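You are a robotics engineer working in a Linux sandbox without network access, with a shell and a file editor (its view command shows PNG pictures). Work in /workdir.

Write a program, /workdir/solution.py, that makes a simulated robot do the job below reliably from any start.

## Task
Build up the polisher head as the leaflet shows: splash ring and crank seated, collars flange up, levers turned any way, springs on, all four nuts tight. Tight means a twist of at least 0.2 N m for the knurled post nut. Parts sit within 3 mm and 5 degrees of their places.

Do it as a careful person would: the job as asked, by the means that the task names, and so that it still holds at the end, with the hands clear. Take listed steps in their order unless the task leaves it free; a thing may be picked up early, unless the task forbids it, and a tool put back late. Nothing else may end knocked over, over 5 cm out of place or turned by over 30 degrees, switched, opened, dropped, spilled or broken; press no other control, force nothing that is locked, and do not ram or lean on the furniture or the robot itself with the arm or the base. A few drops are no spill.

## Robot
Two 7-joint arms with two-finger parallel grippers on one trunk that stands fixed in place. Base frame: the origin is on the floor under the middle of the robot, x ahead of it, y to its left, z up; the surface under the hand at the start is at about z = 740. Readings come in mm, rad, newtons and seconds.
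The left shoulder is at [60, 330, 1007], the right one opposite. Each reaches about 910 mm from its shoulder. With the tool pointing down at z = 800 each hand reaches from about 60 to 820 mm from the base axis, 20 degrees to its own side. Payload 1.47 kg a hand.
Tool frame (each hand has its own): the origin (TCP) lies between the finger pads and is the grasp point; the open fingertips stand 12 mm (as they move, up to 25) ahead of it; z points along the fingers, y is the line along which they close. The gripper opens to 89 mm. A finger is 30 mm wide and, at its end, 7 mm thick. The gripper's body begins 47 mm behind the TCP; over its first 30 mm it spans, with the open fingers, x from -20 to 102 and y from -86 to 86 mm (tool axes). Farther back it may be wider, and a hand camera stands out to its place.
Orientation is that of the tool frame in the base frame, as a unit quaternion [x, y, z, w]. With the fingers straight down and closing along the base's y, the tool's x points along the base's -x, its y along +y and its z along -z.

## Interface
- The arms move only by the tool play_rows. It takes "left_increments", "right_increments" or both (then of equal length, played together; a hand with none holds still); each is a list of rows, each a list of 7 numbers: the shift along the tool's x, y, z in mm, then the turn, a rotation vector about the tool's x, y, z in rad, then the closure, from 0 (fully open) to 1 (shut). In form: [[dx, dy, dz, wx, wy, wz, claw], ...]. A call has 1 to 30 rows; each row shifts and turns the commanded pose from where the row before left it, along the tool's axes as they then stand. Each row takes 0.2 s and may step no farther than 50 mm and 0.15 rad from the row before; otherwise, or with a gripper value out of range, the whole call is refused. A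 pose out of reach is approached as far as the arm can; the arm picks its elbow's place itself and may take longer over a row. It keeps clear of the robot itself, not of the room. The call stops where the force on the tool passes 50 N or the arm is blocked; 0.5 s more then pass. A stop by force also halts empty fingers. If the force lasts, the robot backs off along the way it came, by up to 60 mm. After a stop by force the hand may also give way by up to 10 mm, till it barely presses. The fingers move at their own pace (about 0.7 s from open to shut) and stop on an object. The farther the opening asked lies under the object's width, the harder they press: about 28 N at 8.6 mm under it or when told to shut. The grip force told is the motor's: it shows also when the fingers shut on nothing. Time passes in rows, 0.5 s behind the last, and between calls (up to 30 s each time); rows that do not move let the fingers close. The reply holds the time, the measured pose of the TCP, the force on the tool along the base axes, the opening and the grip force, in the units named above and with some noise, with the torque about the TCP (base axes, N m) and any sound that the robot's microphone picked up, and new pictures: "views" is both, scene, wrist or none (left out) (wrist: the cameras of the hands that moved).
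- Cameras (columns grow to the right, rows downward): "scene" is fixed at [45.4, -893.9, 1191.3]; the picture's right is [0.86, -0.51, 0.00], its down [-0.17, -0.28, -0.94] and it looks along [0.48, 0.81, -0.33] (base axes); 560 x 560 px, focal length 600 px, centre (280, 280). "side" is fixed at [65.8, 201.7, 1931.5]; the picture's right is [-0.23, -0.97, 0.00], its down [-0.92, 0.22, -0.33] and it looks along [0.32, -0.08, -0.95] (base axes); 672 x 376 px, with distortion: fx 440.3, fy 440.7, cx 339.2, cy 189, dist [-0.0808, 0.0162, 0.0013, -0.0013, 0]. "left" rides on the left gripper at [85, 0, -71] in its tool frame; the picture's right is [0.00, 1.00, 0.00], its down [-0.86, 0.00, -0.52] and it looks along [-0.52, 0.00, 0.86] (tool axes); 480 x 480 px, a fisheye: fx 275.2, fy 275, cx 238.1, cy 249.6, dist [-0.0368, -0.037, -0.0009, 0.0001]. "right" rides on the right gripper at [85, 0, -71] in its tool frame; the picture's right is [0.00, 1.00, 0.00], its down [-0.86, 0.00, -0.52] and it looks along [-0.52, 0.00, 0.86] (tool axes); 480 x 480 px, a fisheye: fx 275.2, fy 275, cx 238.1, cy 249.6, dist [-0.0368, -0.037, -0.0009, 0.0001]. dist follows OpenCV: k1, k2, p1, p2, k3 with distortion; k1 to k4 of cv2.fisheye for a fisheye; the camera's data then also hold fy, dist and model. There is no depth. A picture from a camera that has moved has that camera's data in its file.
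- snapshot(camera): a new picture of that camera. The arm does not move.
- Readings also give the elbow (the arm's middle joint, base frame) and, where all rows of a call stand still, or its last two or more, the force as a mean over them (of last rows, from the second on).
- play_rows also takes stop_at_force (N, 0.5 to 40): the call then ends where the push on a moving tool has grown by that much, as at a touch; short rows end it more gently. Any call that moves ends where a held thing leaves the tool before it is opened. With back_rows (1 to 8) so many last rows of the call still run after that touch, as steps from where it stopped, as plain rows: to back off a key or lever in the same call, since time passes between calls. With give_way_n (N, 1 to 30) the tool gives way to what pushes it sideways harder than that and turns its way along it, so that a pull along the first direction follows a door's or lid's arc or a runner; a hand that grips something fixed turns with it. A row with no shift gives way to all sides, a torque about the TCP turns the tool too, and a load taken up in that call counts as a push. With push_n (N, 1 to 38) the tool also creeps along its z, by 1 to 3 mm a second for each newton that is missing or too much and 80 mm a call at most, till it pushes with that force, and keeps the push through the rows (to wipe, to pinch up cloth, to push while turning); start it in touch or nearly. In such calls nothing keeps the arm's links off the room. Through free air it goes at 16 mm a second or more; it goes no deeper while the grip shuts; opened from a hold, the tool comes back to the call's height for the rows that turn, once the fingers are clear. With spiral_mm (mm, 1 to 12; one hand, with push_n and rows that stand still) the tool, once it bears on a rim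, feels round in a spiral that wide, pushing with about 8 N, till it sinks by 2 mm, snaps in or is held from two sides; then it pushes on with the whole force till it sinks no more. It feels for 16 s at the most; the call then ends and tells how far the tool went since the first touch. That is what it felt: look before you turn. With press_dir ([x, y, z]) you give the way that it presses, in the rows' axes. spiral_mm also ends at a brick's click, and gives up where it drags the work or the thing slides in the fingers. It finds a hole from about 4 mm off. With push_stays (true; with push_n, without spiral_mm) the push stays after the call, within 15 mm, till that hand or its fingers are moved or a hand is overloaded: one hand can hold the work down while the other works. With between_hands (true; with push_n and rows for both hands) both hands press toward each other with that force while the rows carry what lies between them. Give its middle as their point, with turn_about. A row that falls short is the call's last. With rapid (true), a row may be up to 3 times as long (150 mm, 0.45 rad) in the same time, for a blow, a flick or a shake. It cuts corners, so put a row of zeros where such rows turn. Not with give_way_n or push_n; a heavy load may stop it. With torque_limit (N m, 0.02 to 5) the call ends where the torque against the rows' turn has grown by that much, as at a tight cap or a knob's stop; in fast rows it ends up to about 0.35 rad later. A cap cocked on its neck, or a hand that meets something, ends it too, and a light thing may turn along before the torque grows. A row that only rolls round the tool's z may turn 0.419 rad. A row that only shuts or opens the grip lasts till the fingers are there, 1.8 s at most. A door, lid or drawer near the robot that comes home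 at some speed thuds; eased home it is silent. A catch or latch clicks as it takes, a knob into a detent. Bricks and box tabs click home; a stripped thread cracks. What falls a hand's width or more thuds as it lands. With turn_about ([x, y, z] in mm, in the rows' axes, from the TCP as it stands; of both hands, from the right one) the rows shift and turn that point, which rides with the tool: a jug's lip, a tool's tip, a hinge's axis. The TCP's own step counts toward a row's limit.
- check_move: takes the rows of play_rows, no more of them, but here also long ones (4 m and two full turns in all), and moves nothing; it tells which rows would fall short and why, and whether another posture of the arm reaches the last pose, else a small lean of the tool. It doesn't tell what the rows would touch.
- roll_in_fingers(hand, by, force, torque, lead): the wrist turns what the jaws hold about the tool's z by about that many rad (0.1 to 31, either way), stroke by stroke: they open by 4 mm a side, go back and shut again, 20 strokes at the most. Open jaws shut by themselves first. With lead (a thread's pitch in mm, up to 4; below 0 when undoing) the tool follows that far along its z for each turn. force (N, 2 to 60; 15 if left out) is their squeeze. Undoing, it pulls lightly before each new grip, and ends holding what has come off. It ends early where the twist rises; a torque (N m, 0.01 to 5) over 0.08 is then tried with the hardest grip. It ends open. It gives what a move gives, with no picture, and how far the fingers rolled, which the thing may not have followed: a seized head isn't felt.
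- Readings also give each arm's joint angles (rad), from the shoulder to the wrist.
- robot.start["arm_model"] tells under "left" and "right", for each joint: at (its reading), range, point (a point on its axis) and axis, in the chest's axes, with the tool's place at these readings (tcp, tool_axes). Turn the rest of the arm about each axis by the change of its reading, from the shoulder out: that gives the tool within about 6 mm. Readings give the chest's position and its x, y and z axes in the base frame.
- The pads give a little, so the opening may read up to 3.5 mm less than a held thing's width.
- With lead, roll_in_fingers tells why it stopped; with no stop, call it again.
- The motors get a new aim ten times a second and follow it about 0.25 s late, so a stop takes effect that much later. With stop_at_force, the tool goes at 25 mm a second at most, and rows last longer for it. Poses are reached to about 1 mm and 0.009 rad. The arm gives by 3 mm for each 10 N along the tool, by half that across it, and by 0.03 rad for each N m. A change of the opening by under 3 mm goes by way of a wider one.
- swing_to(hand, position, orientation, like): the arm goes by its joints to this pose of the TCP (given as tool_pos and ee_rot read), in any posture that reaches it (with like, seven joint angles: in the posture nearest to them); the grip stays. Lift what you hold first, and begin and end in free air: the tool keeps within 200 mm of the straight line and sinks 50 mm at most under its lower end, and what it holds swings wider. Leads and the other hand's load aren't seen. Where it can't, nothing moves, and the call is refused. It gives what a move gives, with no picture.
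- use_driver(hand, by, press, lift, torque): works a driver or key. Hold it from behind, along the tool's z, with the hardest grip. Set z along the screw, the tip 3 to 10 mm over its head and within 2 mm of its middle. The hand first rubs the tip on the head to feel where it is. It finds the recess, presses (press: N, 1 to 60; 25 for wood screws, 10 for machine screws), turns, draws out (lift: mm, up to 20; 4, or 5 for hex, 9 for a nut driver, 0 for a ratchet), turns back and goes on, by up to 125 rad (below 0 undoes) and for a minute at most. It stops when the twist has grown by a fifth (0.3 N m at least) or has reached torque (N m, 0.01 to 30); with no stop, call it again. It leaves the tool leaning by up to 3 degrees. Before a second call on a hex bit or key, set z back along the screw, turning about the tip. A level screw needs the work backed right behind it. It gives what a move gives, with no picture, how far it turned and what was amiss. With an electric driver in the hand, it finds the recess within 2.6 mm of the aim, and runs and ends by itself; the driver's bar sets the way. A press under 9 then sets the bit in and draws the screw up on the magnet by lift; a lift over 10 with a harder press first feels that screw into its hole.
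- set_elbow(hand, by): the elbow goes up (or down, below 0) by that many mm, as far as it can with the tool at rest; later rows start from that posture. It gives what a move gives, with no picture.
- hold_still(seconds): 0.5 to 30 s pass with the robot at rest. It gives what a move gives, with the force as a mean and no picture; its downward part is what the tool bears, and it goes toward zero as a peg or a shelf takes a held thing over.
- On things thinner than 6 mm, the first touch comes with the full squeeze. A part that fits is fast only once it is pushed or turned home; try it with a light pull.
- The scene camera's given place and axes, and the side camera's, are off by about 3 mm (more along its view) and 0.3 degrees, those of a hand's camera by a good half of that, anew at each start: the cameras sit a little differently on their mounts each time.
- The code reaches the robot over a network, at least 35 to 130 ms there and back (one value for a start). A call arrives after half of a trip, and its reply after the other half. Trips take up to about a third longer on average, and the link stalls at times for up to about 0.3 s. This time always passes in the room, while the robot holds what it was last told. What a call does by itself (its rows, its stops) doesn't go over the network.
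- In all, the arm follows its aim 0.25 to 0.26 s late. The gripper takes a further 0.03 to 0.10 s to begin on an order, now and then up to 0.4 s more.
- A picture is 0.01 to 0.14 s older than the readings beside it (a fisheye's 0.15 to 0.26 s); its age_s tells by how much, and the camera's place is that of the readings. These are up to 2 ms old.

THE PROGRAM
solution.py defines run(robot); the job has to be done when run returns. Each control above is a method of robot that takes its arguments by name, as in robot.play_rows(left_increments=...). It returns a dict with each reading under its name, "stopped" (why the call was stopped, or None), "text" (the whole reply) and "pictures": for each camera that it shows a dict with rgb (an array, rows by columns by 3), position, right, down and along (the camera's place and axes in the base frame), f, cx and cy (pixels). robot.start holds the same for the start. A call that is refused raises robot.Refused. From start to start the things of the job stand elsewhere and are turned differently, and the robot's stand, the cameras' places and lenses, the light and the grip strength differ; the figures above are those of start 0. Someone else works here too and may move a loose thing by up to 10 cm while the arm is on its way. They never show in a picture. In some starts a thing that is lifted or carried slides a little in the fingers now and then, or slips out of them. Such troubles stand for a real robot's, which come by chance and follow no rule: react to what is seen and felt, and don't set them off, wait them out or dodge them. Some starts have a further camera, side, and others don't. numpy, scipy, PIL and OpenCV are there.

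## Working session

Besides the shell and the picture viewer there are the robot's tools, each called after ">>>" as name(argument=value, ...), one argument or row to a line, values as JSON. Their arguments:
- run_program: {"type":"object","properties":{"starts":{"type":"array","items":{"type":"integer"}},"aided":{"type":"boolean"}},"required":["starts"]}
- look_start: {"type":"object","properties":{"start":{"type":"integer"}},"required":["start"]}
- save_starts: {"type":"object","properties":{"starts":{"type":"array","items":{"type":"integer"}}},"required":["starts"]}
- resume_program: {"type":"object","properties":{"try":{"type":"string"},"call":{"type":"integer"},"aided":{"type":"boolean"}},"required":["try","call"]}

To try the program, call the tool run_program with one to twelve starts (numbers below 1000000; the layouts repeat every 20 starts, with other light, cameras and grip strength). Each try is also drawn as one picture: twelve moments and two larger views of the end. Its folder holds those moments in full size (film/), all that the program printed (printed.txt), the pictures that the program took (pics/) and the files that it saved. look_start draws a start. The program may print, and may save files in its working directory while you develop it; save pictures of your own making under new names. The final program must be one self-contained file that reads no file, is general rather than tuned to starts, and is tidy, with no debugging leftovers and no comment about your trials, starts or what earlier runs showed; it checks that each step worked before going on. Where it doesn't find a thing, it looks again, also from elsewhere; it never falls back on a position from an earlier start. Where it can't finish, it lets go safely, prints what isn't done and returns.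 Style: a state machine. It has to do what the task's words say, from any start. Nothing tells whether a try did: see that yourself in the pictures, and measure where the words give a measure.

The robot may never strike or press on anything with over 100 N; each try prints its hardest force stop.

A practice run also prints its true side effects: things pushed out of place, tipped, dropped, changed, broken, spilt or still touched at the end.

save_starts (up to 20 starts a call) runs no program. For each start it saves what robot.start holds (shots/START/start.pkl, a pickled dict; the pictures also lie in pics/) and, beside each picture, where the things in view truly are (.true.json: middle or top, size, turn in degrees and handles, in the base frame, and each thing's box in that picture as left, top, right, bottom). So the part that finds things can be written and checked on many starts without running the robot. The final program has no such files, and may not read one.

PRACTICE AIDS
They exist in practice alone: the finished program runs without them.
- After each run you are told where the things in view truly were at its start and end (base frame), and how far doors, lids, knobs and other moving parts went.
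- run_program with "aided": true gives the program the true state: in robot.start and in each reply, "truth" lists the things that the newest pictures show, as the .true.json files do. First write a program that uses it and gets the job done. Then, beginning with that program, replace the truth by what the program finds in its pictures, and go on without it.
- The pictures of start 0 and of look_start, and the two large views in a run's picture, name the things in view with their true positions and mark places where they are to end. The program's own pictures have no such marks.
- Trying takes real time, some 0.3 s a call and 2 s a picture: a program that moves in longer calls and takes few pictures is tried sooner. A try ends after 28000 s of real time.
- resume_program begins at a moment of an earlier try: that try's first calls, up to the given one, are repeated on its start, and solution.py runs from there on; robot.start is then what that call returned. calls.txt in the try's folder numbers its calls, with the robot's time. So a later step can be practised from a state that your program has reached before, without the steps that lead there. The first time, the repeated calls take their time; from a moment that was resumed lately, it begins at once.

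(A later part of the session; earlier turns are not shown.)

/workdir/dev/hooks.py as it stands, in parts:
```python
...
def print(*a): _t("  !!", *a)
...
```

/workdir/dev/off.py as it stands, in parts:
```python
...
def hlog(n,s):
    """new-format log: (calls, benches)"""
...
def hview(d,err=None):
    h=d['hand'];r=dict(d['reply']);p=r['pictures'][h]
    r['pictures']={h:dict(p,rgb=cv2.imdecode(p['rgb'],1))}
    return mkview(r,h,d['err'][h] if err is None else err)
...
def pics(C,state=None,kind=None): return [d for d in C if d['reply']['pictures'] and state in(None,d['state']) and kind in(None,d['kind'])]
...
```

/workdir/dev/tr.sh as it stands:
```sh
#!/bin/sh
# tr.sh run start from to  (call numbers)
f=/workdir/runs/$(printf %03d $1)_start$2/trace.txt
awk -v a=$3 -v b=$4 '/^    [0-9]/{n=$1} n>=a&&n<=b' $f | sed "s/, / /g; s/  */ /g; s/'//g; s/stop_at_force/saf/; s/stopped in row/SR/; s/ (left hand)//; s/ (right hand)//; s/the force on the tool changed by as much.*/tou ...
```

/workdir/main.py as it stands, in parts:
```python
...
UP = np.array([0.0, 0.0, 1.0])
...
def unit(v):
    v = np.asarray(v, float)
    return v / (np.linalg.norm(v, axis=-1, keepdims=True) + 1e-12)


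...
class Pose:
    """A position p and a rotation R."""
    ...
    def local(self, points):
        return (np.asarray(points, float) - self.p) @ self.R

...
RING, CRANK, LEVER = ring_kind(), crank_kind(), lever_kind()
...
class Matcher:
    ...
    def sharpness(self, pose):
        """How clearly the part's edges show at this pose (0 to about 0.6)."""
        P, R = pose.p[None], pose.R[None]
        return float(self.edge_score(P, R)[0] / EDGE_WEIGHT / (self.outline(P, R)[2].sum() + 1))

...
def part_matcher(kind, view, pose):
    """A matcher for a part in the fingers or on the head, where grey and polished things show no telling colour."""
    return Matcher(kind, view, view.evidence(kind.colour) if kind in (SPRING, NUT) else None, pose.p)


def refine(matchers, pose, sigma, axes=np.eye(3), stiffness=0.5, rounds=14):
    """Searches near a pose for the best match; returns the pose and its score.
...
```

```bash
cd /workdir && cat src/d_parts.py
```

```text
# ---------------------------------------------------------------- the parts

def lathe(profile, step, frame=Pose()):
    """Points, normals and areas on the surface that a profile of (radius, z) corners sweeps about z."""
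    bands = []
    for (r0, z0), (r1, z1) in zip(profile, profile[1:]):
        length = np.hypot(r1 - r0, z1 - z0)
        rows = max(1, round(length / step))
        for t in (np.arange(rows) + 0.5) / rows:
            radius = r0 + t * (r1 - r0)
            count = max(6, int(2 * np.pi * radius / step))
            points, tangents = circle(radius, z0 + t * (z1 - z0), count)
            normals = (np.cross(tangents, UP) * (z0 - z1) + UP * (r1 - r0)) / length
            bands.append((frame.apply(points), normals @ frame.R.T, np.full(count, 2 * np.pi * radius * length / rows / count)))
    return joined(*bands)


def slab(half_x, half_y, half_z, step, frame):
    """Points, normals and areas on the faces of a box."""
    half, faces = np.array([half_x, half_y, half_z]), []
    for axis, side in itertools.product(range(3), (-1, 1)):
        counts = np.maximum(1, np.round(2 * half / step)).astype(int)
        ticks = [[side * h] if i == axis else (2 * (np.arange(n) + 0.5) / n - 1) * h for i, (h, n) in enumerate(zip(half, counts))]
        points = np.array(list(itertools.product(*ticks)))
        faces.append((frame.apply(points), np.tile(side * frame.R[:, axis], (len(points), 1)),
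                      np.full(len(points), 4 * half.prod() / half[axis] / len(points))))
    return joined(*faces)


def rim(radius, z, facing, centre=(0.0, 0.0)):
    """Points, tangents, face normals and lengths along a sharp circular edge of a face that looks up or down."""
    count = int(np.clip(4 * radius, 16, 90))
    points, tangents = circle(radius, z, count, centre)
    return points, tangents, np.tile(facing * UP, (count, 1)), np.full(count, 2 * np.pi * radius / count)


def flank(profile, frame=Pose()):
    """Axis points, directions, radii, flares and lengths along a round body whose two outlines show."""
    pieces = []
    for (r0, z0), (r1, z1) in zip(profile, profile[1:]):
        length = np.hypot(r1 - r0, z1 - z0)
        count = int(length / 2) + 1
        t = (np.arange(count) + 0.5) / count
        pieces.append((frame.apply(np.outer(z0 + t * (z1 - z0), UP)), np.tile(frame.R[:, 2], (count, 1)), r0 + t * (r1 - r0),
                       np.full(count, (r1 - r0) / (z1 - z0)), np.full(count, length / count)))
    return joined(*pieces)


@dataclass(eq=False)
class Kind:
    """A kind of part. Its frame sits in the middle of its top face, with z up its bore."""

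    name: str
    count: int
    colour: str
    mirrors: bool          # polished: faces that reflect the bench do not show its colour
    radius: float
    height: float
    skin: tuple            # surface points, normals, areas
    rims: tuple
    flanks: tuple
    bodies: list           # corners of convex pieces that cover it
    core: tuple            # bore, radius, bottom and top of the tube that hides the rest from view
    rests: list            # (roll, pitch) in which it may lie; the first is the upright one
    keyed: bool            # its turn about z shows
    seat: float            # height of its top face when assembled
    width: float           # between the fingers
    depth: float           # how far the fingertips reach below its top face


def round_kind(name, count, colour, mirrors, profile, step, rims, rests, seat, width, depth):
    """A part turned from a profile of (radius, z) corners, which runs outward along its top and down."""
    radius, height = max(r for r, _ in profile), -min(z for _, z in profile)
    walls = [(a, b) for a, b in zip(profile, profile[1:]) if a[0] == b[0] and a[1] > b[1]]
    widest = next(wall for wall in walls if wall[0][0] == radius)
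    return Kind(name, count, colour, mirrors, radius, height, lathe(profile, step), joined(*[rim(*r) for r in rims]),
                joined(*map(flank, walls)), [drum_corners(radius, -height, 0)],
                (profile[0][0], radius, widest[1][1], widest[0][1]), rests, False, seat, width, depth)


def ring_kind():
    ring = round_kind("splash ring", 1, "grey", False, [(50, -13), (86, -13), (86, 0), (90, 0), (90, -16), (50, -16)], 6.0,
                      [(90, 0, 1), (50, -13, 1), (90, -16, -1), (50, -16, -1)], [(0, 0)], PLATE_TOP + 16, 8.0, 11.0)
    ring.core = (0.0, 0.0, -1.0, 0.0)
    return ring


def crank_kind():
    throw = (7.0, 0.0)
    crank = round_kind("crank", 1, "brass", False, [(0, 0), (27.2, 0), (28, -0.8), (28, -15), (0, -15)], 2.8,
                       [(27.5, -0.4, 1), (5.6, 11.6, 1, throw), (27.5, -14.6, -1)],
                       [(0, 0), (0, 90), (0, 202.5)], BOSS_TOP + 15, 56.0, 9.0)
    points, normals, areas = lathe([(0, 12), (5.2, 12)], 1.5, Pose([*throw, 0]))
    crank.skin = joined(crank.skin, (points, normals, -3 * areas))   # the steel pin counts against brass
    crank.rims = joined(crank.rims, rim(7, -15, -1))                 # the socket underneath
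    centres, along, radii, flares, lengths = flank([(6, 11), (6, 0.5)], Pose([*throw, 0]))
    crank.flanks = joined(crank.flanks, (centres, along, radii, flares, 4 * lengths))
    crank.bodies.append(drum_corners(6, 0, 12, throw))
    crank.keyed = True
    return crank


HANDLE = Pose([10, 0, -6.5], turn("y", 83))
HANDLE_PROFILE = [(0, 50.5), (4.2, 48.5), (6.6, 44), (7.0, 39), (3.3, 10), (3.3, 2)]


def lever_kind():
    lever = round_kind("lever", 4, "grey", True, [(6.5, 0), (12, 0), (12, -18), (6.5, -18)], 2.2,
                       [(12, 0, 1), (6.5, 0, 1), (12, -18, -1), (6.5, -18, -1)],
                       [(0, 13), (0, 0), (0, -13)] + [(roll, 0) for roll in (-90, -60, -30, 30, 60, 90, 180)],
                       PLATE_TOP + 49, 24.0, 13.0)
    tab = Pose(R=turn("z", 151)) @ Pose([19, 0, -16.5])
    lever.skin = joined(lever.skin, lathe(HANDLE_PROFILE, 2.2, HANDLE), slab(7.4, 4.5, 1.5, 2.2, tab))
    lever.flanks = joined(lever.flanks, flank(HANDLE_PROFILE, HANDLE))
    lever.bodies += [HANDLE.apply(np.concatenate([circle(r + 0.5, z, 8)[0] for r, z in HANDLE_PROFILE])),
                     tab.apply(box_corners(7.4, 4.5, -1.5, 1.5))]
    lever.keyed = True
    return lever


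RING, CRANK, LEVER = ring_kind(), crank_kind(), lever_kind()
COLLAR = round_kind("collar", 4, "grey", True, [(6.5, 0), (16, 0), (16, -4), (13.3, -4), (13.3, -30), (6.5, -30)], 2.4,
                    [(16, 0, 1), (6.5, 0, 1), (13.3, -30, -1), (6.5, -30, -1)], [(0, 0), (0, 84), (0, 180)],
                    PLATE_TOP + 30, 32.0, 11.0)
SPRING = round_kind("spring", 4, "blue", False, [(7.5, 0), (10.2, 0), (10.2, -18), (7.5, -18), (7.5, 0)], 1.9,
                    [(10.2, -1, 1), (10.2, -17, -1)], [(0, 0), (0, 90)], LEVER.seat + 18, 21.0, 14.5)
NUT = round_kind("nut", 4, "brass", False, [(4.5, 0), (11.5, 0), (13.5, -2), (13.5, -16), (4.5, -16), (4.5, 0)], 2.1,
                 [(13.3, -2, 1), (4.5, 0, 1), (13.3, -14, -1), (4.5, -16, -1)], [(0, 0), (0, 90)], SPRING.seat + 16, 26.5, 12.5)
KINDS = [RING, CRANK, COLLAR, LEVER, SPRING, NUT]


@dataclass(eq=False)
class Part:
    kind: Kind
    pose: Pose
    seen_from: float = np.inf      # distance of the camera that measured the pose
    inspected: bool = False        # its tilt and height are known from two close views
    failures: float = 0.0
    bad_grips: tuple = ()          # rotations of the tool with which it could not be picked up

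    @property
    def points(self):
        return self.pose.apply(self.kind.skin[0])

    @property
    def bodies(self):
        return [self.pose.apply(corners) for corners in self.kind.bodies]


# ---------------------------------------------------------------- matching a part to pictures

EDGE_WEIGHT = 5.0      # mm² of matching colour that one mm of sharp edge is worth


def hidden(kind, points, rays):
    """Whether the part's core lies between these points and the camera."""
    bore, radius, bottom, top = kind.core
    climb = np.where(np.abs(rays[..., 2]) < 1e-4, 1e-4, rays[..., 2])
    a, b = (bottom + 0.3 - points[..., 2]) / climb, (top - 0.3 - points[..., 2]) / climb
    enter, leave = np.maximum(np.minimum(a, b), 0), np.maximum(a, b)
    x, y, dx, dy = points[..., 0], points[..., 1], rays[..., 0], rays[..., 1]
    nearest = np.clip(-(x * dx + y * dy) / (dx * dx + dy * dy + 1e-6), enter, leave)
    inmost, outmost = ((x + t * dx) ** 2 + (y + t * dy) ** 2 for t in (nearest, leave))
    return (leave > enter) & (inmost < max(radius - 0.4, 0) ** 2) & (outmost > (bore + 0.4) ** 2)


def dot(a, b):
    return np.einsum("...i,...i->...", a, b)


class Matcher:
    """Scores many poses of one kind of part against one view, by its colour's area and by its edges."""

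    def __init__(self, kind, view, evidence, near):
        self.kind, self.view, self.evidence = kind, view, evidence
        self.range = float(np.linalg.norm(view.pose.p - near))

    def _frames(self, P, R):
        """For each pose: the camera's place in the part's frame, and the part's axes in the camera's."""
        camera = self.view.pose
        return np.float32(np.einsum("hji,hj->hi", R, camera.p - P))[:, None], np.float32(R.transpose(0, 2, 1) @ camera.R)

    def shown(self, P, R, subset=slice(None)):
        """The pixels of the surface points and the area in which each shows the part's colour."""
        points, normals, areas = (np.float32(column[subset]) for column in self.kind.skin)
        eye, axes = self._frames(P, R)
        rays = eye - points
        squares = dot(rays, rays)
        rays /= np.sqrt(squares)[..., None]
        facing = np.maximum(dot(rays, normals), 0)
        weight = facing * areas * (self.range ** 2 / squares) * ~hidden(self.kind, points, rays)
        if self.kind.mirrors:
            up = np.float32(R[:, 2])
            weight *= ramp(2 * facing * (up @ normals.T) - dot(rays, up[:, None]), -0.25, 0.1)
        return self.view.pixels((points - eye) @ axes), weight

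    def colour_score(self, P, R, subset=slice(None)):
        uv, weight = self.shown(P, R, subset)
        return (weight * lookup(self.evidence, uv)).sum(1)

    def outline(self, P, R):
        """The pixels of the part's edges, their directions and the length that each stands for."""
        eye, axes = self._frames(P, R)
        points, tangents, normals, lengths = map(np.float32, self.kind.rims)
        weight = lengths * ramp(dot(unit(eye - points), normals), 0.0, 0.3)
        curves = [np.broadcast_arrays(points, tangents, weight[..., None])]
        centres, along, radii, flares, lengths = map(np.float32, self.kind.flanks)
        across = np.cross(along, unit(eye - centres))
        weight = 0.5 * lengths * np.linalg.norm(across, axis=-1)
        for side in (unit(across), -unit(across)):
            curves.append(np.broadcast_arrays(centres + radii[:, None] * side, along + flares[:, None] * side, weight[..., None]))
        points, tangents, weight = (np.concatenate(column, 1) for column in zip(*curves))
        uv = self.view.pixels((points - eye) @ axes)
        heading = unit(self.view.pixels((points + 0.2 * tangents - eye) @ axes) - uv)
        return uv, heading, weight[..., 0] * ~hidden(self.kind, points, unit(eye - points)) * lookup(self.view.clear, uv)

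    def edge_score(self, P, R):
        uv, along, weight = self.outline(P, R)
        xx, xy, yy = np.moveaxis(lookup(self.view.slopes, uv, cv2.INTER_CUBIC), -1, 0)
        dx, dy = along[..., 0], along[..., 1]
        step = np.sqrt(np.maximum(xx * dy * dy - 2 * xy * dx * dy + yy * dx * dx - 0.3 * (xx + yy), 0))
        return EDGE_WEIGHT * (weight * (step / (step + 0.8) - 0.15)).sum(1)

    def scorer(self, pose):
        """A score function for poses near this one."""
        points, normals, _ = self.kind.skin
        front = dot(unit(pose.local(self.view.pose.p) - points), normals) > -0.25
        terms = [self.edge_score]
        if self.evidence is not None:
            terms.append(functools.partial(self.colour_score, subset=front))
        return lambda P, R: sum(term(P, R) for term in terms)

    def sharpness(self, pose):
        """How clearly the part's edges show at this pose (0 to about 0.6)."""
        P, R = pose.p[None], pose.R[None]
        return float(self.edge_score(P, R)[0] / EDGE_WEIGHT / (self.outline(P, R)[2].sum() + 1))

    def agreement(self, pose):
        """The share of the part that can be judged in this view, and how well its colour is found there (-1 to 1)."""
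        uv, weight = self.shown(pose.p[None], pose.R[None])
        weight = np.maximum(weight, 0)
        judged = float((weight * lookup(np.float32(self.evidence != 0), uv)).sum())
        return judged / (float(weight.sum()) + 1e-6), float((weight * lookup(self.evidence, uv)).sum()) / (judged + 1e-6)


def part_matcher(kind, view, pose):
    """A matcher for a part in the fingers or on the head, where grey and polished things show no telling colour."""
    return Matcher(kind, view, view.evidence(kind.colour) if kind in (SPRING, NUT) else None, pose.p)


def refine(matchers, pose, sigma, axes=np.eye(3), stiffness=0.5, rounds=14):
    """Searches near a pose for the best match; returns the pose and its score.

    sigma gives the expected shifts (mm) along, and turns (degrees) about, the three axes; zero fixes one.
    """
    sigma = np.array(sigma, float)
    free = np.flatnonzero(sigma)
    scorers = [matcher.scorer(pose) for matcher in matchers]
    random, batch = np.random.default_rng(0), 10 * len(free)

    def poses(x):
        full = np.zeros((len(x), 6))
        full[:, free] = x * sigma[free]
        return pose.p + full[:, :3] @ axes.T, Rotation.from_rotvec(full[:, 3:] @ axes.T, degrees=True).as_matrix() @ pose.R

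    def scores(x):
        return sum(scorer(*poses(x)) for scorer in scorers) - stiffness * (x * x).sum(1)

    mean, spread = np.zeros(len(free)), np.eye(len(free))
    weights = np.log(batch // 4 + 0.5) - np.log(np.arange(batch // 4) + 1)
    weights /= weights.sum()
    for _ in range(rounds):
        steps = random.multivariate_normal(np.zeros(len(free)), spread, batch)
        steps[0] = 0
        best = steps[np.argsort(-scores(mean + steps))[:len(weights)]]
        mean, spread = mean + weights @ best, 0.45 * spread + 0.55 * (best.T * weights) @ best
    P, R = poses(mean[None])
    return Pose(P[0], R[0]), float(scores(mean[None])[0])


def shows(view, part):
    """Whether the view shows a part on the head where it should be."""
    matcher = part_matcher(part.kind, view, part.pose)
    fits = [refine([matcher], part.pose.shifted(rise * UP), [0.5, 0.5, 1.5, 0, 0, 4 * part.kind.keyed], stiffness=1.0, rounds=8)
            for rise in (0, 6, 12)]
    pose, _ = max(fits, key=lambda fit: fit[1])
    return abs(pose.p[2] - part.pose.p[2]) < 3.5 and matcher.sharpness(pose) > 0.15


def resting_poses(matcher, pixel, support):
    """Every way the part may lie on a support so that its coloured area is centred on this pixel."""
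    kind, view = matcher.kind, matcher.view
    options = [(index, turn("z", yaw) @ turn("y", pitch) @ turn("x", roll))
               for index, (roll, pitch) in enumerate(kind.rests)
               for yaw in (range(0, 360, 15) if kind.keyed or pitch % 180 else [0])]
    R = np.array([rotation for _, rotation in options])
    heights = support - (R[:, 2] @ kind.skin[0].T).min(1)
    P = view.point_at(pixel, heights)
    weight = np.maximum(matcher.shown(P, R, slice(None, None, 3))[1], 0) + 1e-6
    centroids = np.einsum("hij,hj->hi", R, weight @ kind.skin[0][::3] / weight.sum(1, keepdims=True))
    return np.array([index for index, _ in options]), view.point_at(pixel, heights + centroids[:, 2]) - centroids, R


def identify(matchers, pixel, supports):
    """The best pose for a part seen round this pixel of the first view, and its score.

    One view only tells the resting poses apart; with more a lever may also lean on something.
    """
    kind = matchers[0].kind
    rests, P, R = joined(*[resting_poses(matchers[0], pixel, z) for z in supports])
    if len(matchers) > 1:
        rests, P, R = joined(*[(rests, P + [x, y, 0], R) for x, y in itertools.product((-6, 0, 6), repeat=2)])
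    rough = sum(matcher.colour_score(P, R, slice(None, None, 3)) for matcher in matchers)
    order = list(np.argsort(-rough))
    tried = {next(i for i in order if rests[i] == rest) for rest in [0, *list(dict.fromkeys(rests[order]))[:len(matchers) + 1]]}
    results = []
    for i in tried:
        yaw = 8 if kind.keyed or kind.rests[rests[i]][1] % 180 else 0
        sigma = [3, 3, 3, 10, 10, yaw] if kind is LEVER and len(matchers) > 1 else [3, 3, 0, 0, 0, yaw]
        pose, score = refine(matchers, Pose(P[i], R[i]), sigma, rounds=8 + 4 * len(matchers))
        results.append((pose, score * (1.0 if rests[i] == 0 else 0.9 if kind is LEVER or len(matchers) == 1 else 0.95)))
    return max(results, key=lambda result: result[1])
```

View /workdir/view/a.png

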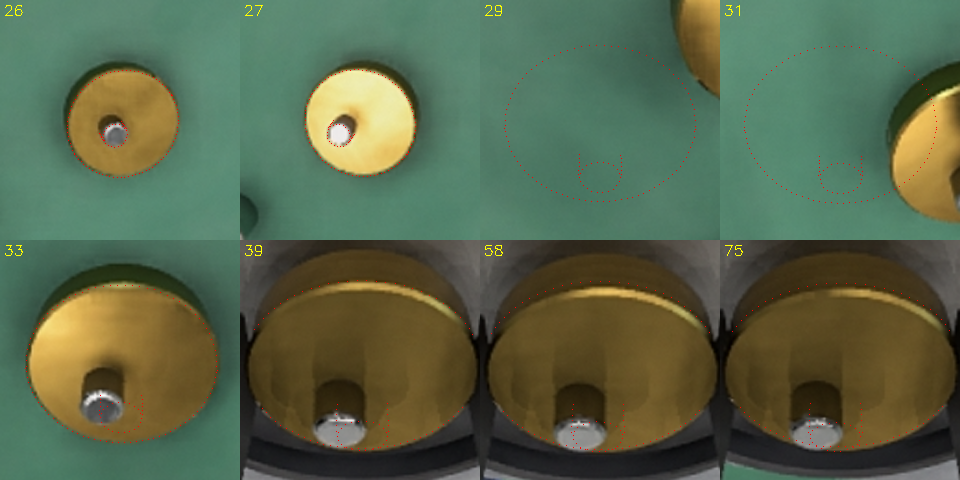

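```bash
cd /workdir/dev && cat > t24.py <<'E'
from off import *
import sys,collections
st=collections.defaultdict(collections.Counter)
for run in map(int,sys.argv[1:]):
  for f in sorted(glob.glob(f'/workdir/runs/{run:03d}_start*')):
    s=int(f.split('start')[1]); C,B=hlog(run,s); seq=[];felt=0
    C=[d for d in C if d['name']!='check_move']
    for d,e in zip(C,C[1:]):
        r=d['reply'];h=d['hand'];z=r[h+'_tool_pos'][2]
        if d['state']=='seat':
            if 'spiral_mm' in d['args']: seq.append('S%.0f(%.0fs)'%(z,r['clock']-t))
            if 'stop_at_force' in d['args']: seq.append('F%.0f'%z)
            if e['state']!='seat':
                n=sum(q[0]=='S' for q in seq); st[d['kind']][n]+=1
                if (n>1 or e['state']=='carry') : print(run,s,d['n'],d['kind'],seq,e['state'])
                seq=[]
        if d['state']=='let_go' and 'stop_at_force' in d['args']: st[d['kind']]['felt']+=1
        t=r['clock']
for k,c in st.items(): print(k,dict(c))
E
python t24.py 20 21; sh tr.sh 21 10 66 78 150
```

```text
20 16 116 lever ['F867', 'S861(7s)', 'S846(11s)'] let_go
20 19 32 splash ring ['F815', 'S815(17s)', 'S816(10s)', 'S816(17s)'] carry
20 3 30 splash ring ['F816', 'S815(17s)', 'S815(7s)', 'S815(15s)'] carry
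20 3 38 splash ring ['F816', 'S816(17s)', 'S816(17s)', 'S818(17s)'] carry
20 8 125 lever ['F865', 'S858(7s)', 'S846(4s)'] let_go
21 1 57 crank ['F829', 'S828(17s)', 'S828(17s)', 'S828(17s)'] carry
21 1 74 crank ['F828', 'S826(17s)', 'S828(7s)', 'S827(17s)'] carry
21 1 89 crank ['F827', 'S826(17s)', 'S826(17s)', 'S826(17s)'] recover
21 14 144 lever ['F877', 'S861(8s)', 'S846(8s)'] let_go
splash ring {0: 11, 1: 4, 3: 3}
crank {0: 8, 1: 7, 3: 3}
collar {0: 45, 1: 23, 'felt': 19}
lever {1: 39, 0: 26, 2: 3, 'felt': 2}
spring {1: 10, 0: 56}
nut {1: 29, 0: 31}
 67 168s l n2 [330.8 559.4 1025.6] F [-0.1 -0.1 1.2] Tz -0.03 g 44.7 j1 -0.5 j-2.0 
 69 175s r n29 [460.5 -180.0 812.0] F [-1.1 0.4 0.4] Tz -0.02 g 22.7 j1 0.3 j0.8 PIC 
 plan right MAT [ 344.8 -375.4 761.7] tilt 12 open 22.5 square False
 cpu 5.3
grasp 175s lever [ 516. -176.7 756.5] tilt 73 yaw -167 f0.0
 70 176s r n2 [460.7 -181.9 812.3] F [0.8 0.7 -0.4] Tz -0.01 g 22.7 j1 0.2 j0.6 
 71 179s r n7 {saf: 6.0} [464.3 -185.1 780.6] F [0.2 0.1 1.5] Tz -0.02 g 22.7 j1 0.2 j0.7 SR 7: touch
 !! grasp: the fingers met something on the way to a lever
recover 179s lever [ 516. -176.7 756.5] tilt 73 yaw -167 f0.0
 72 180s r n3 [464.3 -185.1 780.6] F [-0.2 1.2 -0.1] Tz -0.05 g 22.7 j1 0.2 j0.7 
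 73 181s r n1 [464.3 -185.1 780.6] F [-0.6 -0.2 -0.8] Tz 0.0 g 22.7 j1 0.2 j0.7 
 74 182s r n5 [459.4 -181.0 810.9] F [0.2 -0.4 -0.4] Tz -0.02 g 22.7 j1 0.2 j0.6 
 75 185s r n11 [460.4 -180.6 929.6] F [0.1 0.5 -0.3] Tz -0.04 g 22.7 j1 0.3 j0.4 
 76 186s r n4 [460.7 -181.5 960.5] F [-1.0 0.4 0.5] Tz 0.03 g 88.2 j1 0.3 j0.2 PIC 
choose 186s 
inspect 186s lever [ 551.9 -450.9 759.9] tilt 13 yaw -28 f0.0
 77 189s r n9 [575.6 -397.3 903.6] F [0.8 -0.2 0.2] Tz -0.01 g 88.2 j1 -0.0 j0.1 PIC 
 78 191s r n5 [549.9 -514.0 905.6] F [-0.8 0.5 -1.0] Tz -0.01 g 88.2 j1 -0.2 j-0.2 PIC 
approach 191s lever [ 551.6 -451. 759.9] tilt 13 yaw -28 f0.0
```

```bash
cd /workdir/dev && sh tr.sh 20 3 18 46 150; sh tr.sh 20 19 24 38 130
```

```text
 18 52s l n2 [605.4 209.6 804.7] F [0.6 -0.2 -0.3] Tz -0.03 g 20.1 j1 -0.1 j-2.0 
 19 54s l n8 {saf: 6.0} [606.9 210.4 769.0] F [-0.3 -0.2 1.3] Tz 0.04 g 20.1 j1 -0.1 j-2.0 
 20 56s l n1 [606.9 210.6 769.0] F [-0.2 0.3 -0.1] Tz 0.04 g 8.4 j1 -0.1 j-2.0 
 21 57s l n4 [606.3 211.0 791.0] F [0.0 -0.5 -1.4] Tz 0.0 g 8.4 j1 -0.1 j-2.0 
carry 57s splash ring [544.3 271.2 756. ] tilt 0 yaw 0 f0.0
 22 61s l n19 [472.9 -117.7 843.4] F [0.7 0.2 -1.1] Tz 0.0 g 8.4 j1 0.4 j-2.1 PIC 
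 held [ 1.1 85.3 13. ] d [ 1.1 -1. -0.5] [3. 1.8 0.2]
seat 61s splash ring [544.3 271.2 756. ] tilt 0 yaw 0 f0.0
 23 63s l n2 [474.2 -116.2 843.6] F [-1.2 0.1 -0.7] Tz 0.04 g 8.4 j1 0.4 j-2.0 
 24 64s l n2 [473.9 -115.2 843.3] F [-0.1 -0.5 -1.6] Tz -0.03 g 8.4 j1 0.4 j-2.0 
 25 65s l n2 [473.7 -116.1 842.9] F [0.0 -0.3 -1.8] Tz -0.06 g 8.4 j1 0.4 j-2.0 
 26 68s l n13 {saf: 6.0} [472.3 -116.1 816.2] F [-2.3 -1.0 -2.1] Tz 0.16 g 8.4 j1 0.4 j-2.0 SR 12: touch
 27 85s l n2 {push_n: 9 spiral_mm: 2.5} [474.0 -117.0 814.9] F [-5.3 2.1 7.6] Tz 0.39 g 8.4 j1 0.4 j-2.0 
 28 92s l n2 {push_n: 9 spiral_mm: 3.7} [464.2 -116.9 815.0] F [3.9 1.0 5.6] Tz -0.31 g 8.4 j1 0.4 j-2.1 
 29 107s l n2 {push_n: 9 spiral_mm: 4.9} [474.1 -118.2 815.4] F [-2.1 8.6 8.9] Tz 0.12 g 8.5 j1 0.4 j-2.0 
 30 109s l n7 [470.6 -122.5 837.7] F [0.0 0.5 -1.4] Tz 0.01 g 8.5 j1 0.4 j-2.0 
carry 109s splash ring [544.3 271.2 756. ] tilt 0 yaw 0 f0.0
 31 111s l n9 [472.5 -114.4 839.4] F [-0.1 0.3 -2.2] Tz -0.03 g 8.5 j1 0.4 j-2.0 PIC 
 held [ 1.1 85. 15. ] d [ 1.1 -1.3 1.4] [4.5 3.7 0.1]
seat 111s splash ring [544.3 271.2 756. ] tilt 0 yaw 0 f0.0
 32 113s l n2 [475.5 -116.6 839.9] F [0.0 0.0 -2.1] Tz -0.01 g 8.5 j1 0.4 j-2.0 
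 33 114s l n2 [473.3 -116.4 838.8] F [-0.1 -0.3 -1.7] Tz 0.03 g 8.5 j1 0.4 j-2.0 
 34 116s l n11 {saf: 6.0} [472.8 -117.8 816.1] F [-1.6 -1.5 -0.6] Tz 0.09 g 8.5 j1 0.5 j-2.0 SR 10: touch
 35 134s l n2 {push_n: 9 spiral_mm: 2.5} [474.0 -116.6 815.5] F [-1.7 0.0 7.2] Tz 0.13 g 8.5 j1 0.5 j-2.0 
 36 150s l n2 {push_n: 9 spiral_mm: 3.7} [471.5 -119.0 815.5] F [-1.1 0.3 7.9] Tz -0.02 g 8.5 j1 0.5 j-2.0 
 37 167s l n2 {push_n: 9 spiral_mm: 4.9} [466.9 -115.8 817.5] F [-0.9 -6.3 6.2] Tz -0.03 g 8.5 j1 0.5 j-1.9 
 38 169s l n6 [467.2 -111.8 832.9] F [-0.1 0.8 -1.6] Tz -0.02 g 7.9 j1 0.4 j-1.9 
carry 169s splash ring [544.3 271.2 756. ] tilt 0 yaw 0 f0.0
 39 172s l n11 [474.2 -113.9 839.3] F [0.3 0.6 -1.1] Tz -0.01 g 7.9 j1 0.4 j-2.0 PIC 
 held [ 1.1 84.7 13. ] d [ 1.1 -1.6 -0.5] [2.7 3.3 0.1]
seat 172s splash ring [544.3 271.2 756. ] tilt 0 yaw 0 f0.0
 40 173s l n2 [474.8 -116.0 839.2] F [0.6 0.2 -0.2] Tz 0.0 g 7.9 j1 0.4 j-2.0 
 41 174s l n2 [473.2 -114.9 839.0] F [-0.3 0.9 -1.1] Tz -0.04 g 7.9 j1 0.4 j-2.0 
 42 175s l n2 [475.0 -116.2 839.0] F [-0.8 0.3 -0.7] Tz -0.01 g 7.9 j1 0.4 j-2.0 
 43 176s l n2 [472.7 -115.6 839.4] F [-0.2 -0.5 -1.3] Tz -0.02 g 7.9 j1 0.4 j-2.0 
 44 177s l n2 [474.2 -115.4 839.7] F [0.0 0.4 -1.1] Tz 0.03 g 7.9 j1 0.4 j-2.0 
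 45 179s l n11 {saf: 6.0} [474.0 -114.6 819.9] F [-0.4 -0.1 -0.8] Tz 0.01 g 7.9 j1 0.4 j-2.0 SR 10: touch
 46 197s l n2 {push_n: 9 spiral_mm: 2.5} [471.1 -115.3 815.3] F [-3.7 -5.2 6.6] Tz -0.05 g 8.5 j1 0.4 j-2.0 
let_go 197s splash ring [472.7 -30. 802. ] tilt 0 yaw -44 f0.0
 24 64s l n2 [470.0 -115.6 843.0] F [0.4 0.5 -2.1] Tz 0.02 g 7.0 j1 0.4 j-2.0 
 25 65s l n2 [471.2 -115.4 842.6] F [-0.3 -0.3 -1.4] Tz 0.04 g 7.0 j1 0.4 j-2.0 
 26 66s l n2 [471.4 -115.3 843.5] F [0.6 0.1 -1.4] Tz 0.01 g 7.0 j1 0.4 j-2.0 
 27 66s l n2 [471.9 -116.5 842.0] F [0.6 -0.3 -1.4] Tz 0.0 g 7.0 j1 0.4 j-2.0 
 28 70s l n12 {saf: 6.0} [471.3 -116.9 815.3] F [1.7 -0.6 0.2] Tz 0.01 g 7.0 j1 0.4 j-2.0 SR 12: touch
 29 87s l n2 {push_n: 9 spiral_mm: 2.5} [468.1 -117.3 814.7] F [-1.4 0.1 8.6] Tz 0.03 g 7.0 j1 0.4 j-2.0 
 30 96s l n2 {push_n: 9 spiral_mm: 3.7} [461.3 -120.7 816.1] F [1.5 -6.6 5.2] Tz -0.37 g 6.8 j1 0.5 j-2.0 
 31 113s l n2 {push_n: 9 spiral_mm: 4.9} [455.0 -119.9 816.4] F [-0.1 -3.8 7.8] Tz -0.04 g 6.8 j1 0.5 j-1.9 
 32 115s l n7 [455.6 -114.8 837.5] F [0.9 -0.3 -2.2] Tz -0.01 g 6.8 j1 0.4 j-1.9 
carry 115s splash ring [457.4 285.8 756. ] tilt 0 yaw 0 f0.0
 33 118s l n9 [470.9 -116.5 839.0] F [-0.1 -0.4 -1.1] Tz 0.0 g 6.8 j1 0.4 j-2.0 PIC 
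 held [ 0.7 85.1 13.7] d [ 0.7 -1.2 0.1] [2.6 1.8 0.3]
seat 118s splash ring [457.4 285.8 756. ] tilt 0 yaw 0 f0.0
 34 119s l n2 [473.1 -115.1 839.0] F [0.1 -0.6 -1.8] Tz 0.04 g 6.8 j1 0.4 j-2.0 
 35 120s l n2 [471.6 -114.9 837.9] F [-0.2 -0.1 -1.3] Tz 0.01 g 6.8 j1 0.4 j-2.0 
 36 121s l n2 [472.0 -116.1 837.3] F [-0.7 0.2 -2.0] Tz 0.0 g 6.8 j1 0.4 j-2.0 
 37 124s l n10 {saf: 6.0} [472.0 -116.7 815.5] F [-0.5 0.4 -0.1] Tz 0.04 g 6.8 j1 0.4 j-2.0 SR 10: touch
 38 141s l n2 {push_n: 9 spiral_mm: 2.5} [469.7 -116.7 815.6] F [4.0 -5.2 6.4] Tz -0.31 g 6.8 j1 0.4 j-2.0 
let_go 141s splash ring [471.3 -29.8 802. ] tilt 0 yaw -45 f0.0
```

```bash
cd /workdir/dev && sh tr.sh 20 15 56 76 170; cat t19.py; for r in 13 14 15 16 17 18 19; do python t19.py $r 2>/dev/null | cut -c1-150; done
```

```text
 56 131s l n7 [517.6 63.9 905.1] F [-0.4 0.2 0.9] Tz -0.03 g 44.9 j1 0.5 j-2.1 
 !! the collar is in place
choose 131s 
inspect 131s collar [496.7 377.3 770. ] tilt 0 yaw 0 f0.0
 57 134s l n10 [552.4 353.4 907.3] F [0.2 -0.3 0.3] Tz 0.01 g 88.9 j1 0.2 j-2.1 PIC 
 58 136s l n6 [440.2 401.8 904.3] F [-0.1 -0.1 0.4] Tz -0.02 g 88.9 j1 0.2 j-2.1 PIC 
approach 136s collar [495.6 376.4 770. ] tilt 0 yaw 0 f0.0
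 60 140s l n8 [495.8 376.0 807.0] F [-0.1 -0.5 -0.6] Tz 0.02 g 45.1 j1 0.3 j-2.3 PIC 
 plan left seat [ 516.4 -124.2 816. ] tilt 0 open 45.0 square True
grasp 140s collar [495.5 376.4 770. ] tilt 0 yaw 0 f0.0
 61 141s l n2 [495.8 376.0 807.0] F [-0.5 -0.2 0.6] Tz -0.01 g 45.1 j1 0.3 j-2.3 
 62 143s l n5 {saf: 6.0} [496.1 377.1 783.8] F [0.3 0.2 -0.5] Tz -0.01 g 45.1 j1 0.2 j-2.3 
 63 144s l n1 [495.9 377.1 783.8] F [-1.4 -0.4 0.2] Tz 0.01 g 32.4 j1 0.2 j-2.3 
 64 145s l n4 [495.5 377.0 805.8] F [0.7 0.6 -0.6] Tz 0.01 g 32.4 j1 0.2 j-2.3 
carry 145s collar [495.5 376.4 770. ] tilt 0 yaw 0 f0.0
 65 149s l n22 [507.9 41.8 940.1] F [-0.6 -2.1 -0.5] Tz -0.03 g 0.1 j1 0.6 j-2.1 PIC SR 15: the held thing left the tool; the commanded pose is now the measured one
 !! carry: the left hand did not get to its aim: SR 15: the held thing left the tool; the commanded pose is now the measured one
recover 149s collar [495.5 376.4 770. ] tilt 0 yaw 0 f0.0
 66 150s l n3 [510.8 47.1 940.8] F [0.1 0.4 -0.8] Tz -0.02 g 0.1 j1 0.5 j-2.1 
 67 151s l n2 [510.8 47.1 940.8] F [0.0 0.0 0.4] Tz 0.01 g 0.1 j1 0.5 j-2.1 
 68 152s l n3 [510.3 46.2 959.7] F [-0.1 -0.7 0.1] Tz -0.02 g 88.8 j1 0.6 j-2.1 PIC 
choose 152s 
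inspect 152s collar [540.2 236.9 756.2] tilt 84 yaw 54 f0.0
 69 155s l n7 [576.0 187.7 904.7] F [0.0 0.3 -0.4] Tz -0.02 g 88.8 j1 0.4 j-2.1 PIC 
 70 156s l n5 [488.1 265.0 905.0] F [-0.1 -0.3 0.0] Tz -0.02 g 88.8 j1 0.3 j-2.2 PIC 
 cpu 2.0
approach 156s collar [541.3 239.2 756.2] tilt 84 yaw 57 f0.0
 72 162s l n12 [566.0 277.6 809.3] F [-0.4 -0.2 0.5] Tz -0.01 g 44.8 j1 -0.0 j-2.6 PIC 
 plan left MAT [519.9 239.4 771.2] tilt 0 open 45.0 square False
grasp 162s collar [541. 240.5 756.2] tilt 84 yaw 58 f0.0
 73 163s l n2 [564.4 278.5 809.5] F [-0.5 0.1 -0.5] Tz 0.01 g 44.8 j1 -0.0 j-2.6 
 74 166s l n13 {saf: 6.0} [539.1 237.1 769.2] F [-0.2 0.1 -0.6] Tz 0.01 g 44.8 j1 0.0 j-2.6 
 75 167s l n1 [539.0 237.4 769.2] F [-0.4 0.9 -0.1] Tz -0.01 g 32.6 j1 0.0 j-2.6 
 76 169s l n4 [548.3 252.0 782.7] F [-0.4 -0.3 -0.9] Tz 0.06 g 32.6 j1 0.0 j-2.6 
carry 169s collar [541. 240.5 756.2] tilt 84 yaw 58 f0.0
from off import *
np.set_printoptions(precision=0,suppress=True,linewidth=200)
import glob
for f in sorted(glob.glob('/workdir/runs/01[3-9]_start*')+glob.glob('/workdir/runs/0[2-9]*_start*')):
    n=int(f.split('/')[-1][:3]);s=int(f.split('start')[-1])
    if len(sys.argv)>1 and n!=int(sys.argv[1]): continue
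    try: C,B=hlog(n,s)
    except Exception: continue
    C=[d for d in C if d['name']!='check_move']
    for i,d in enumerate(C):
        if 'left the tool' in (d['reply'].get('stopped') or ''):
            h=d['hand'];r=d['reply'];j=max(k for k in range(i) if C[k]['state']=='grasp' and C[k-1]['state']=='grasp' and C[k-1]['reply'][h+'_finger_force']<10)
            g=C[j]['reply']
            nxt=next((e for e in C[i+1:] if e['reply']['pictures']),None)
            T=[t for t in (nxt['reply'].get('truth',[]) if nxt else []) if d['kind'] in t['name'] and np.hypot(*(np.array(t['centre'][:2])-r[h+'_tool_pos'][:2]))<130]
            print(n,s,d['n'],d['kind'],'gap',g[h+'_finger_gap'],'pick',np.array(g[h+'_tool_pos']),'stop',np.array(r[h+'_tool_pos']),'dt %.1f'%(r['clock']-g['clock']),[(t['centre'],t['tilt']) for t in T])
14 13 70 collar gap 31.9 pick [255.  37. 783.] stop [258.  36. 940.] dt 3.3 [([257.0, 38.0, 755.0], 0)]
14 13 180 lever gap 22.2 pick [ 315. -250.  772.] stop [ 320. -250.  826.] dt 2.4 [([331.0, -247.0, 751.0], 13)]
14 13 229 lever gap 22.5 pick [ 301. -250.  770.] stop [ 306. -250.  792.] dt 2.2 [([314.0, -247.0, 751.0], 13)]
14 13 326 lever gap 22.5 pick [ 288. -249.  771.] stop [ 289. -252.  839.] dt 3.3 [([284.0, -264.0, 749.0], 176)]
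14 15 137 lever gap 23.6 pick [ 477. -334.  782.] stop [ 486. -268.  916.] dt 3.5 [([592.0, -282.0, 751.0], 13), ([421.0, -310.0, 749.0], 176)]
14 7 44 crank gap 55.4 pick [453. 371. 767.] stop [445. 281. 851.] dt 3.2 [([452.0, 370.0, 753.0], 0)]
18 8 72 lever gap 22.0 pick [ 330.  560. 1025.] stop [353. -89. 920.] dt 34.6 [([313.0, -52.0, 754.0], 90)]
```

```bash
cd /workdir/dev && cat > t25.py <<'E'
from off import *
import sys
for run in map(int,sys.argv[1:]):
  for f in sorted(glob.glob(f'/workdir/runs/{run:03d}_start*')):
    s=int(f.split('start')[1]); C,B=hlog(run,s)
    for d in pics(C,'let_go','splash ring'):
        v=hview(d);p=Pose(*d['part']);m=part_matcher(RING,v,p);out=''
        T=[t for t in d['reply']['truth'] if 'ring' in t['name'] and 'splash' in t['name']][0]
        tool_=v.tool; near=p.local(tool_.p)*[1,1,0]; ax=np.cross(unit(p.R@near),UP)
        for name,q in (('flat',p),('tilted',Pose(p.p+3.8*UP+2.5*unit(p.R@near),Rotation.from_rotvec(-2.5*ax,degrees=True).as_matrix()@p.R))):
            r,sc=refine([m],q,[1,1,1.5,1,1,0],stiffness=1.0)
            out+=' | %s d%s tilt %.1f sc %.0f sh %.2f'%(name,r.p-p.p,r.tilt,sc,m.sharpness(r))
        print(run,s,np.array(T['centre'])-p.p+[0,0,8],out)
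E
python t25.py 20 21
```

```text
20 1 [-0.26  0.13  0.  ]  | flat d[-0.05 -0.75 -0.93] tilt 0.3 sc 1565 sh 0.40 | tilted d[-0.04 -0.75 -0.91] tilt 0.3 sc 1539 sh 0.40
20 10 [-1.48 -0.02  0.  ]  | flat d[-0.34 -1.17 -0.48] tilt 0.2 sc 1179 sh 0.30 | tilted d[-0.58 -1.1  -0.35] tilt 0.2 sc 1146 sh 0.30
20 11 [0.86 1.19 0.  ]  | flat d[ 1.76 -0.19 -1.06] tilt 0.5 sc 1233 sh 0.33 | tilted d[-2.77  0.77  0.73] tilt 1.1 sc 913 sh 0.25
20 13 [-0.1  -0.21  0.  ]  | flat d[ 0.62 -0.97 -1.38] tilt 0.3 sc 1473 sh 0.38 | tilted d[-1.53 -0.14 -2.11] tilt 2.2 sc 1163 sh 0.31
20 15 [-0.47  1.1   0.  ]  | flat d[ 0.97  0.97 -1.87] tilt 0.5 sc 1577 sh 0.40 | tilted d[-0.16  1.99 -2.13] tilt 1.3 sc 1523 sh 0.38
20 16 [0.92 0.06 0.  ]  | flat d[-0.12 -0.81 -1.32] tilt 0.3 sc 1309 sh 0.36 | tilted d[-0.17 -0.81 -1.27] tilt 0.3 sc 1278 sh 0.36
20 17 [-0.1  -0.03  0.  ]  | flat d[ 0.24 -1.45 -1.3 ] tilt 0.2 sc 1272 sh 0.35 | tilted d[-1.39 -0.6  -2.49] tilt 2.1 sc 1060 sh 0.29
20 19 [-0.35 -0.22  0.  ]  | flat d[ 0.63  0.22 -1.13] tilt 0.2 sc 1625 sh 0.43 | tilted d[ 0.58  0.23 -1.11] tilt 0.2 sc 1598 sh 0.43
20 2 [ 0.5  -0.91  0.  ]  | flat d[ 0.3  -0.82 -1.51] tilt 0.3 sc 1437 sh 0.38 | tilted d[ 0.4  -0.85 -1.45] tilt 0.2 sc 1412 sh 0.38
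20 3 [-0.72  1.04  0.  ]  | flat d[ 1.02  0.93 -1.45] tilt 0.4 sc 1673 sh 0.44 | tilted d[ 0.58 -3.47  0.52] tilt 0.7 sc 1243 sh 0.35
20 8 [ 1.07 -1.32  0.  ]  | flat d[ 0.5  -1.19 -1.41] tilt 0.3 sc 1528 sh 0.37 | tilted d[-1.43 -0.51 -3.09] tilt 2.7 sc 1142 sh 0.28
21 1 [-0.32 -0.06  0.  ]  | flat d[-0.49 -1.07 -1.15] tilt 0.4 sc 1511 sh 0.39 | tilted d[ 2.6   0.38 -1.91] tilt 3.8 sc 1125 sh 0.30
21 14 [ 0.9  -0.77  0.  ]  | flat d[-0.41 -2.58 -1.71] tilt 0.3 sc 1318 sh 0.34 | tilted d[-0.38 -2.61 -1.74] tilt 0.4 sc 1295 sh 0.34
21 3 [-0.64  0.71  0.  ]  | flat d[ 1.    0.1  -1.19] tilt 0.6 sc 1774 sh 0.45 | tilted d[ 0.98  0.09 -1.19] tilt 0.6 sc 1749 sh 0.45
21 9 [-0.05 -0.31  0.  ]  | flat d[ 0.83  0.59 -1.29] tilt 0.2 sc 1713 sh 0.41 | tilted d[ 1.06  0.23 -1.38] tilt 0.7 sc 1649 sh 0.40
```

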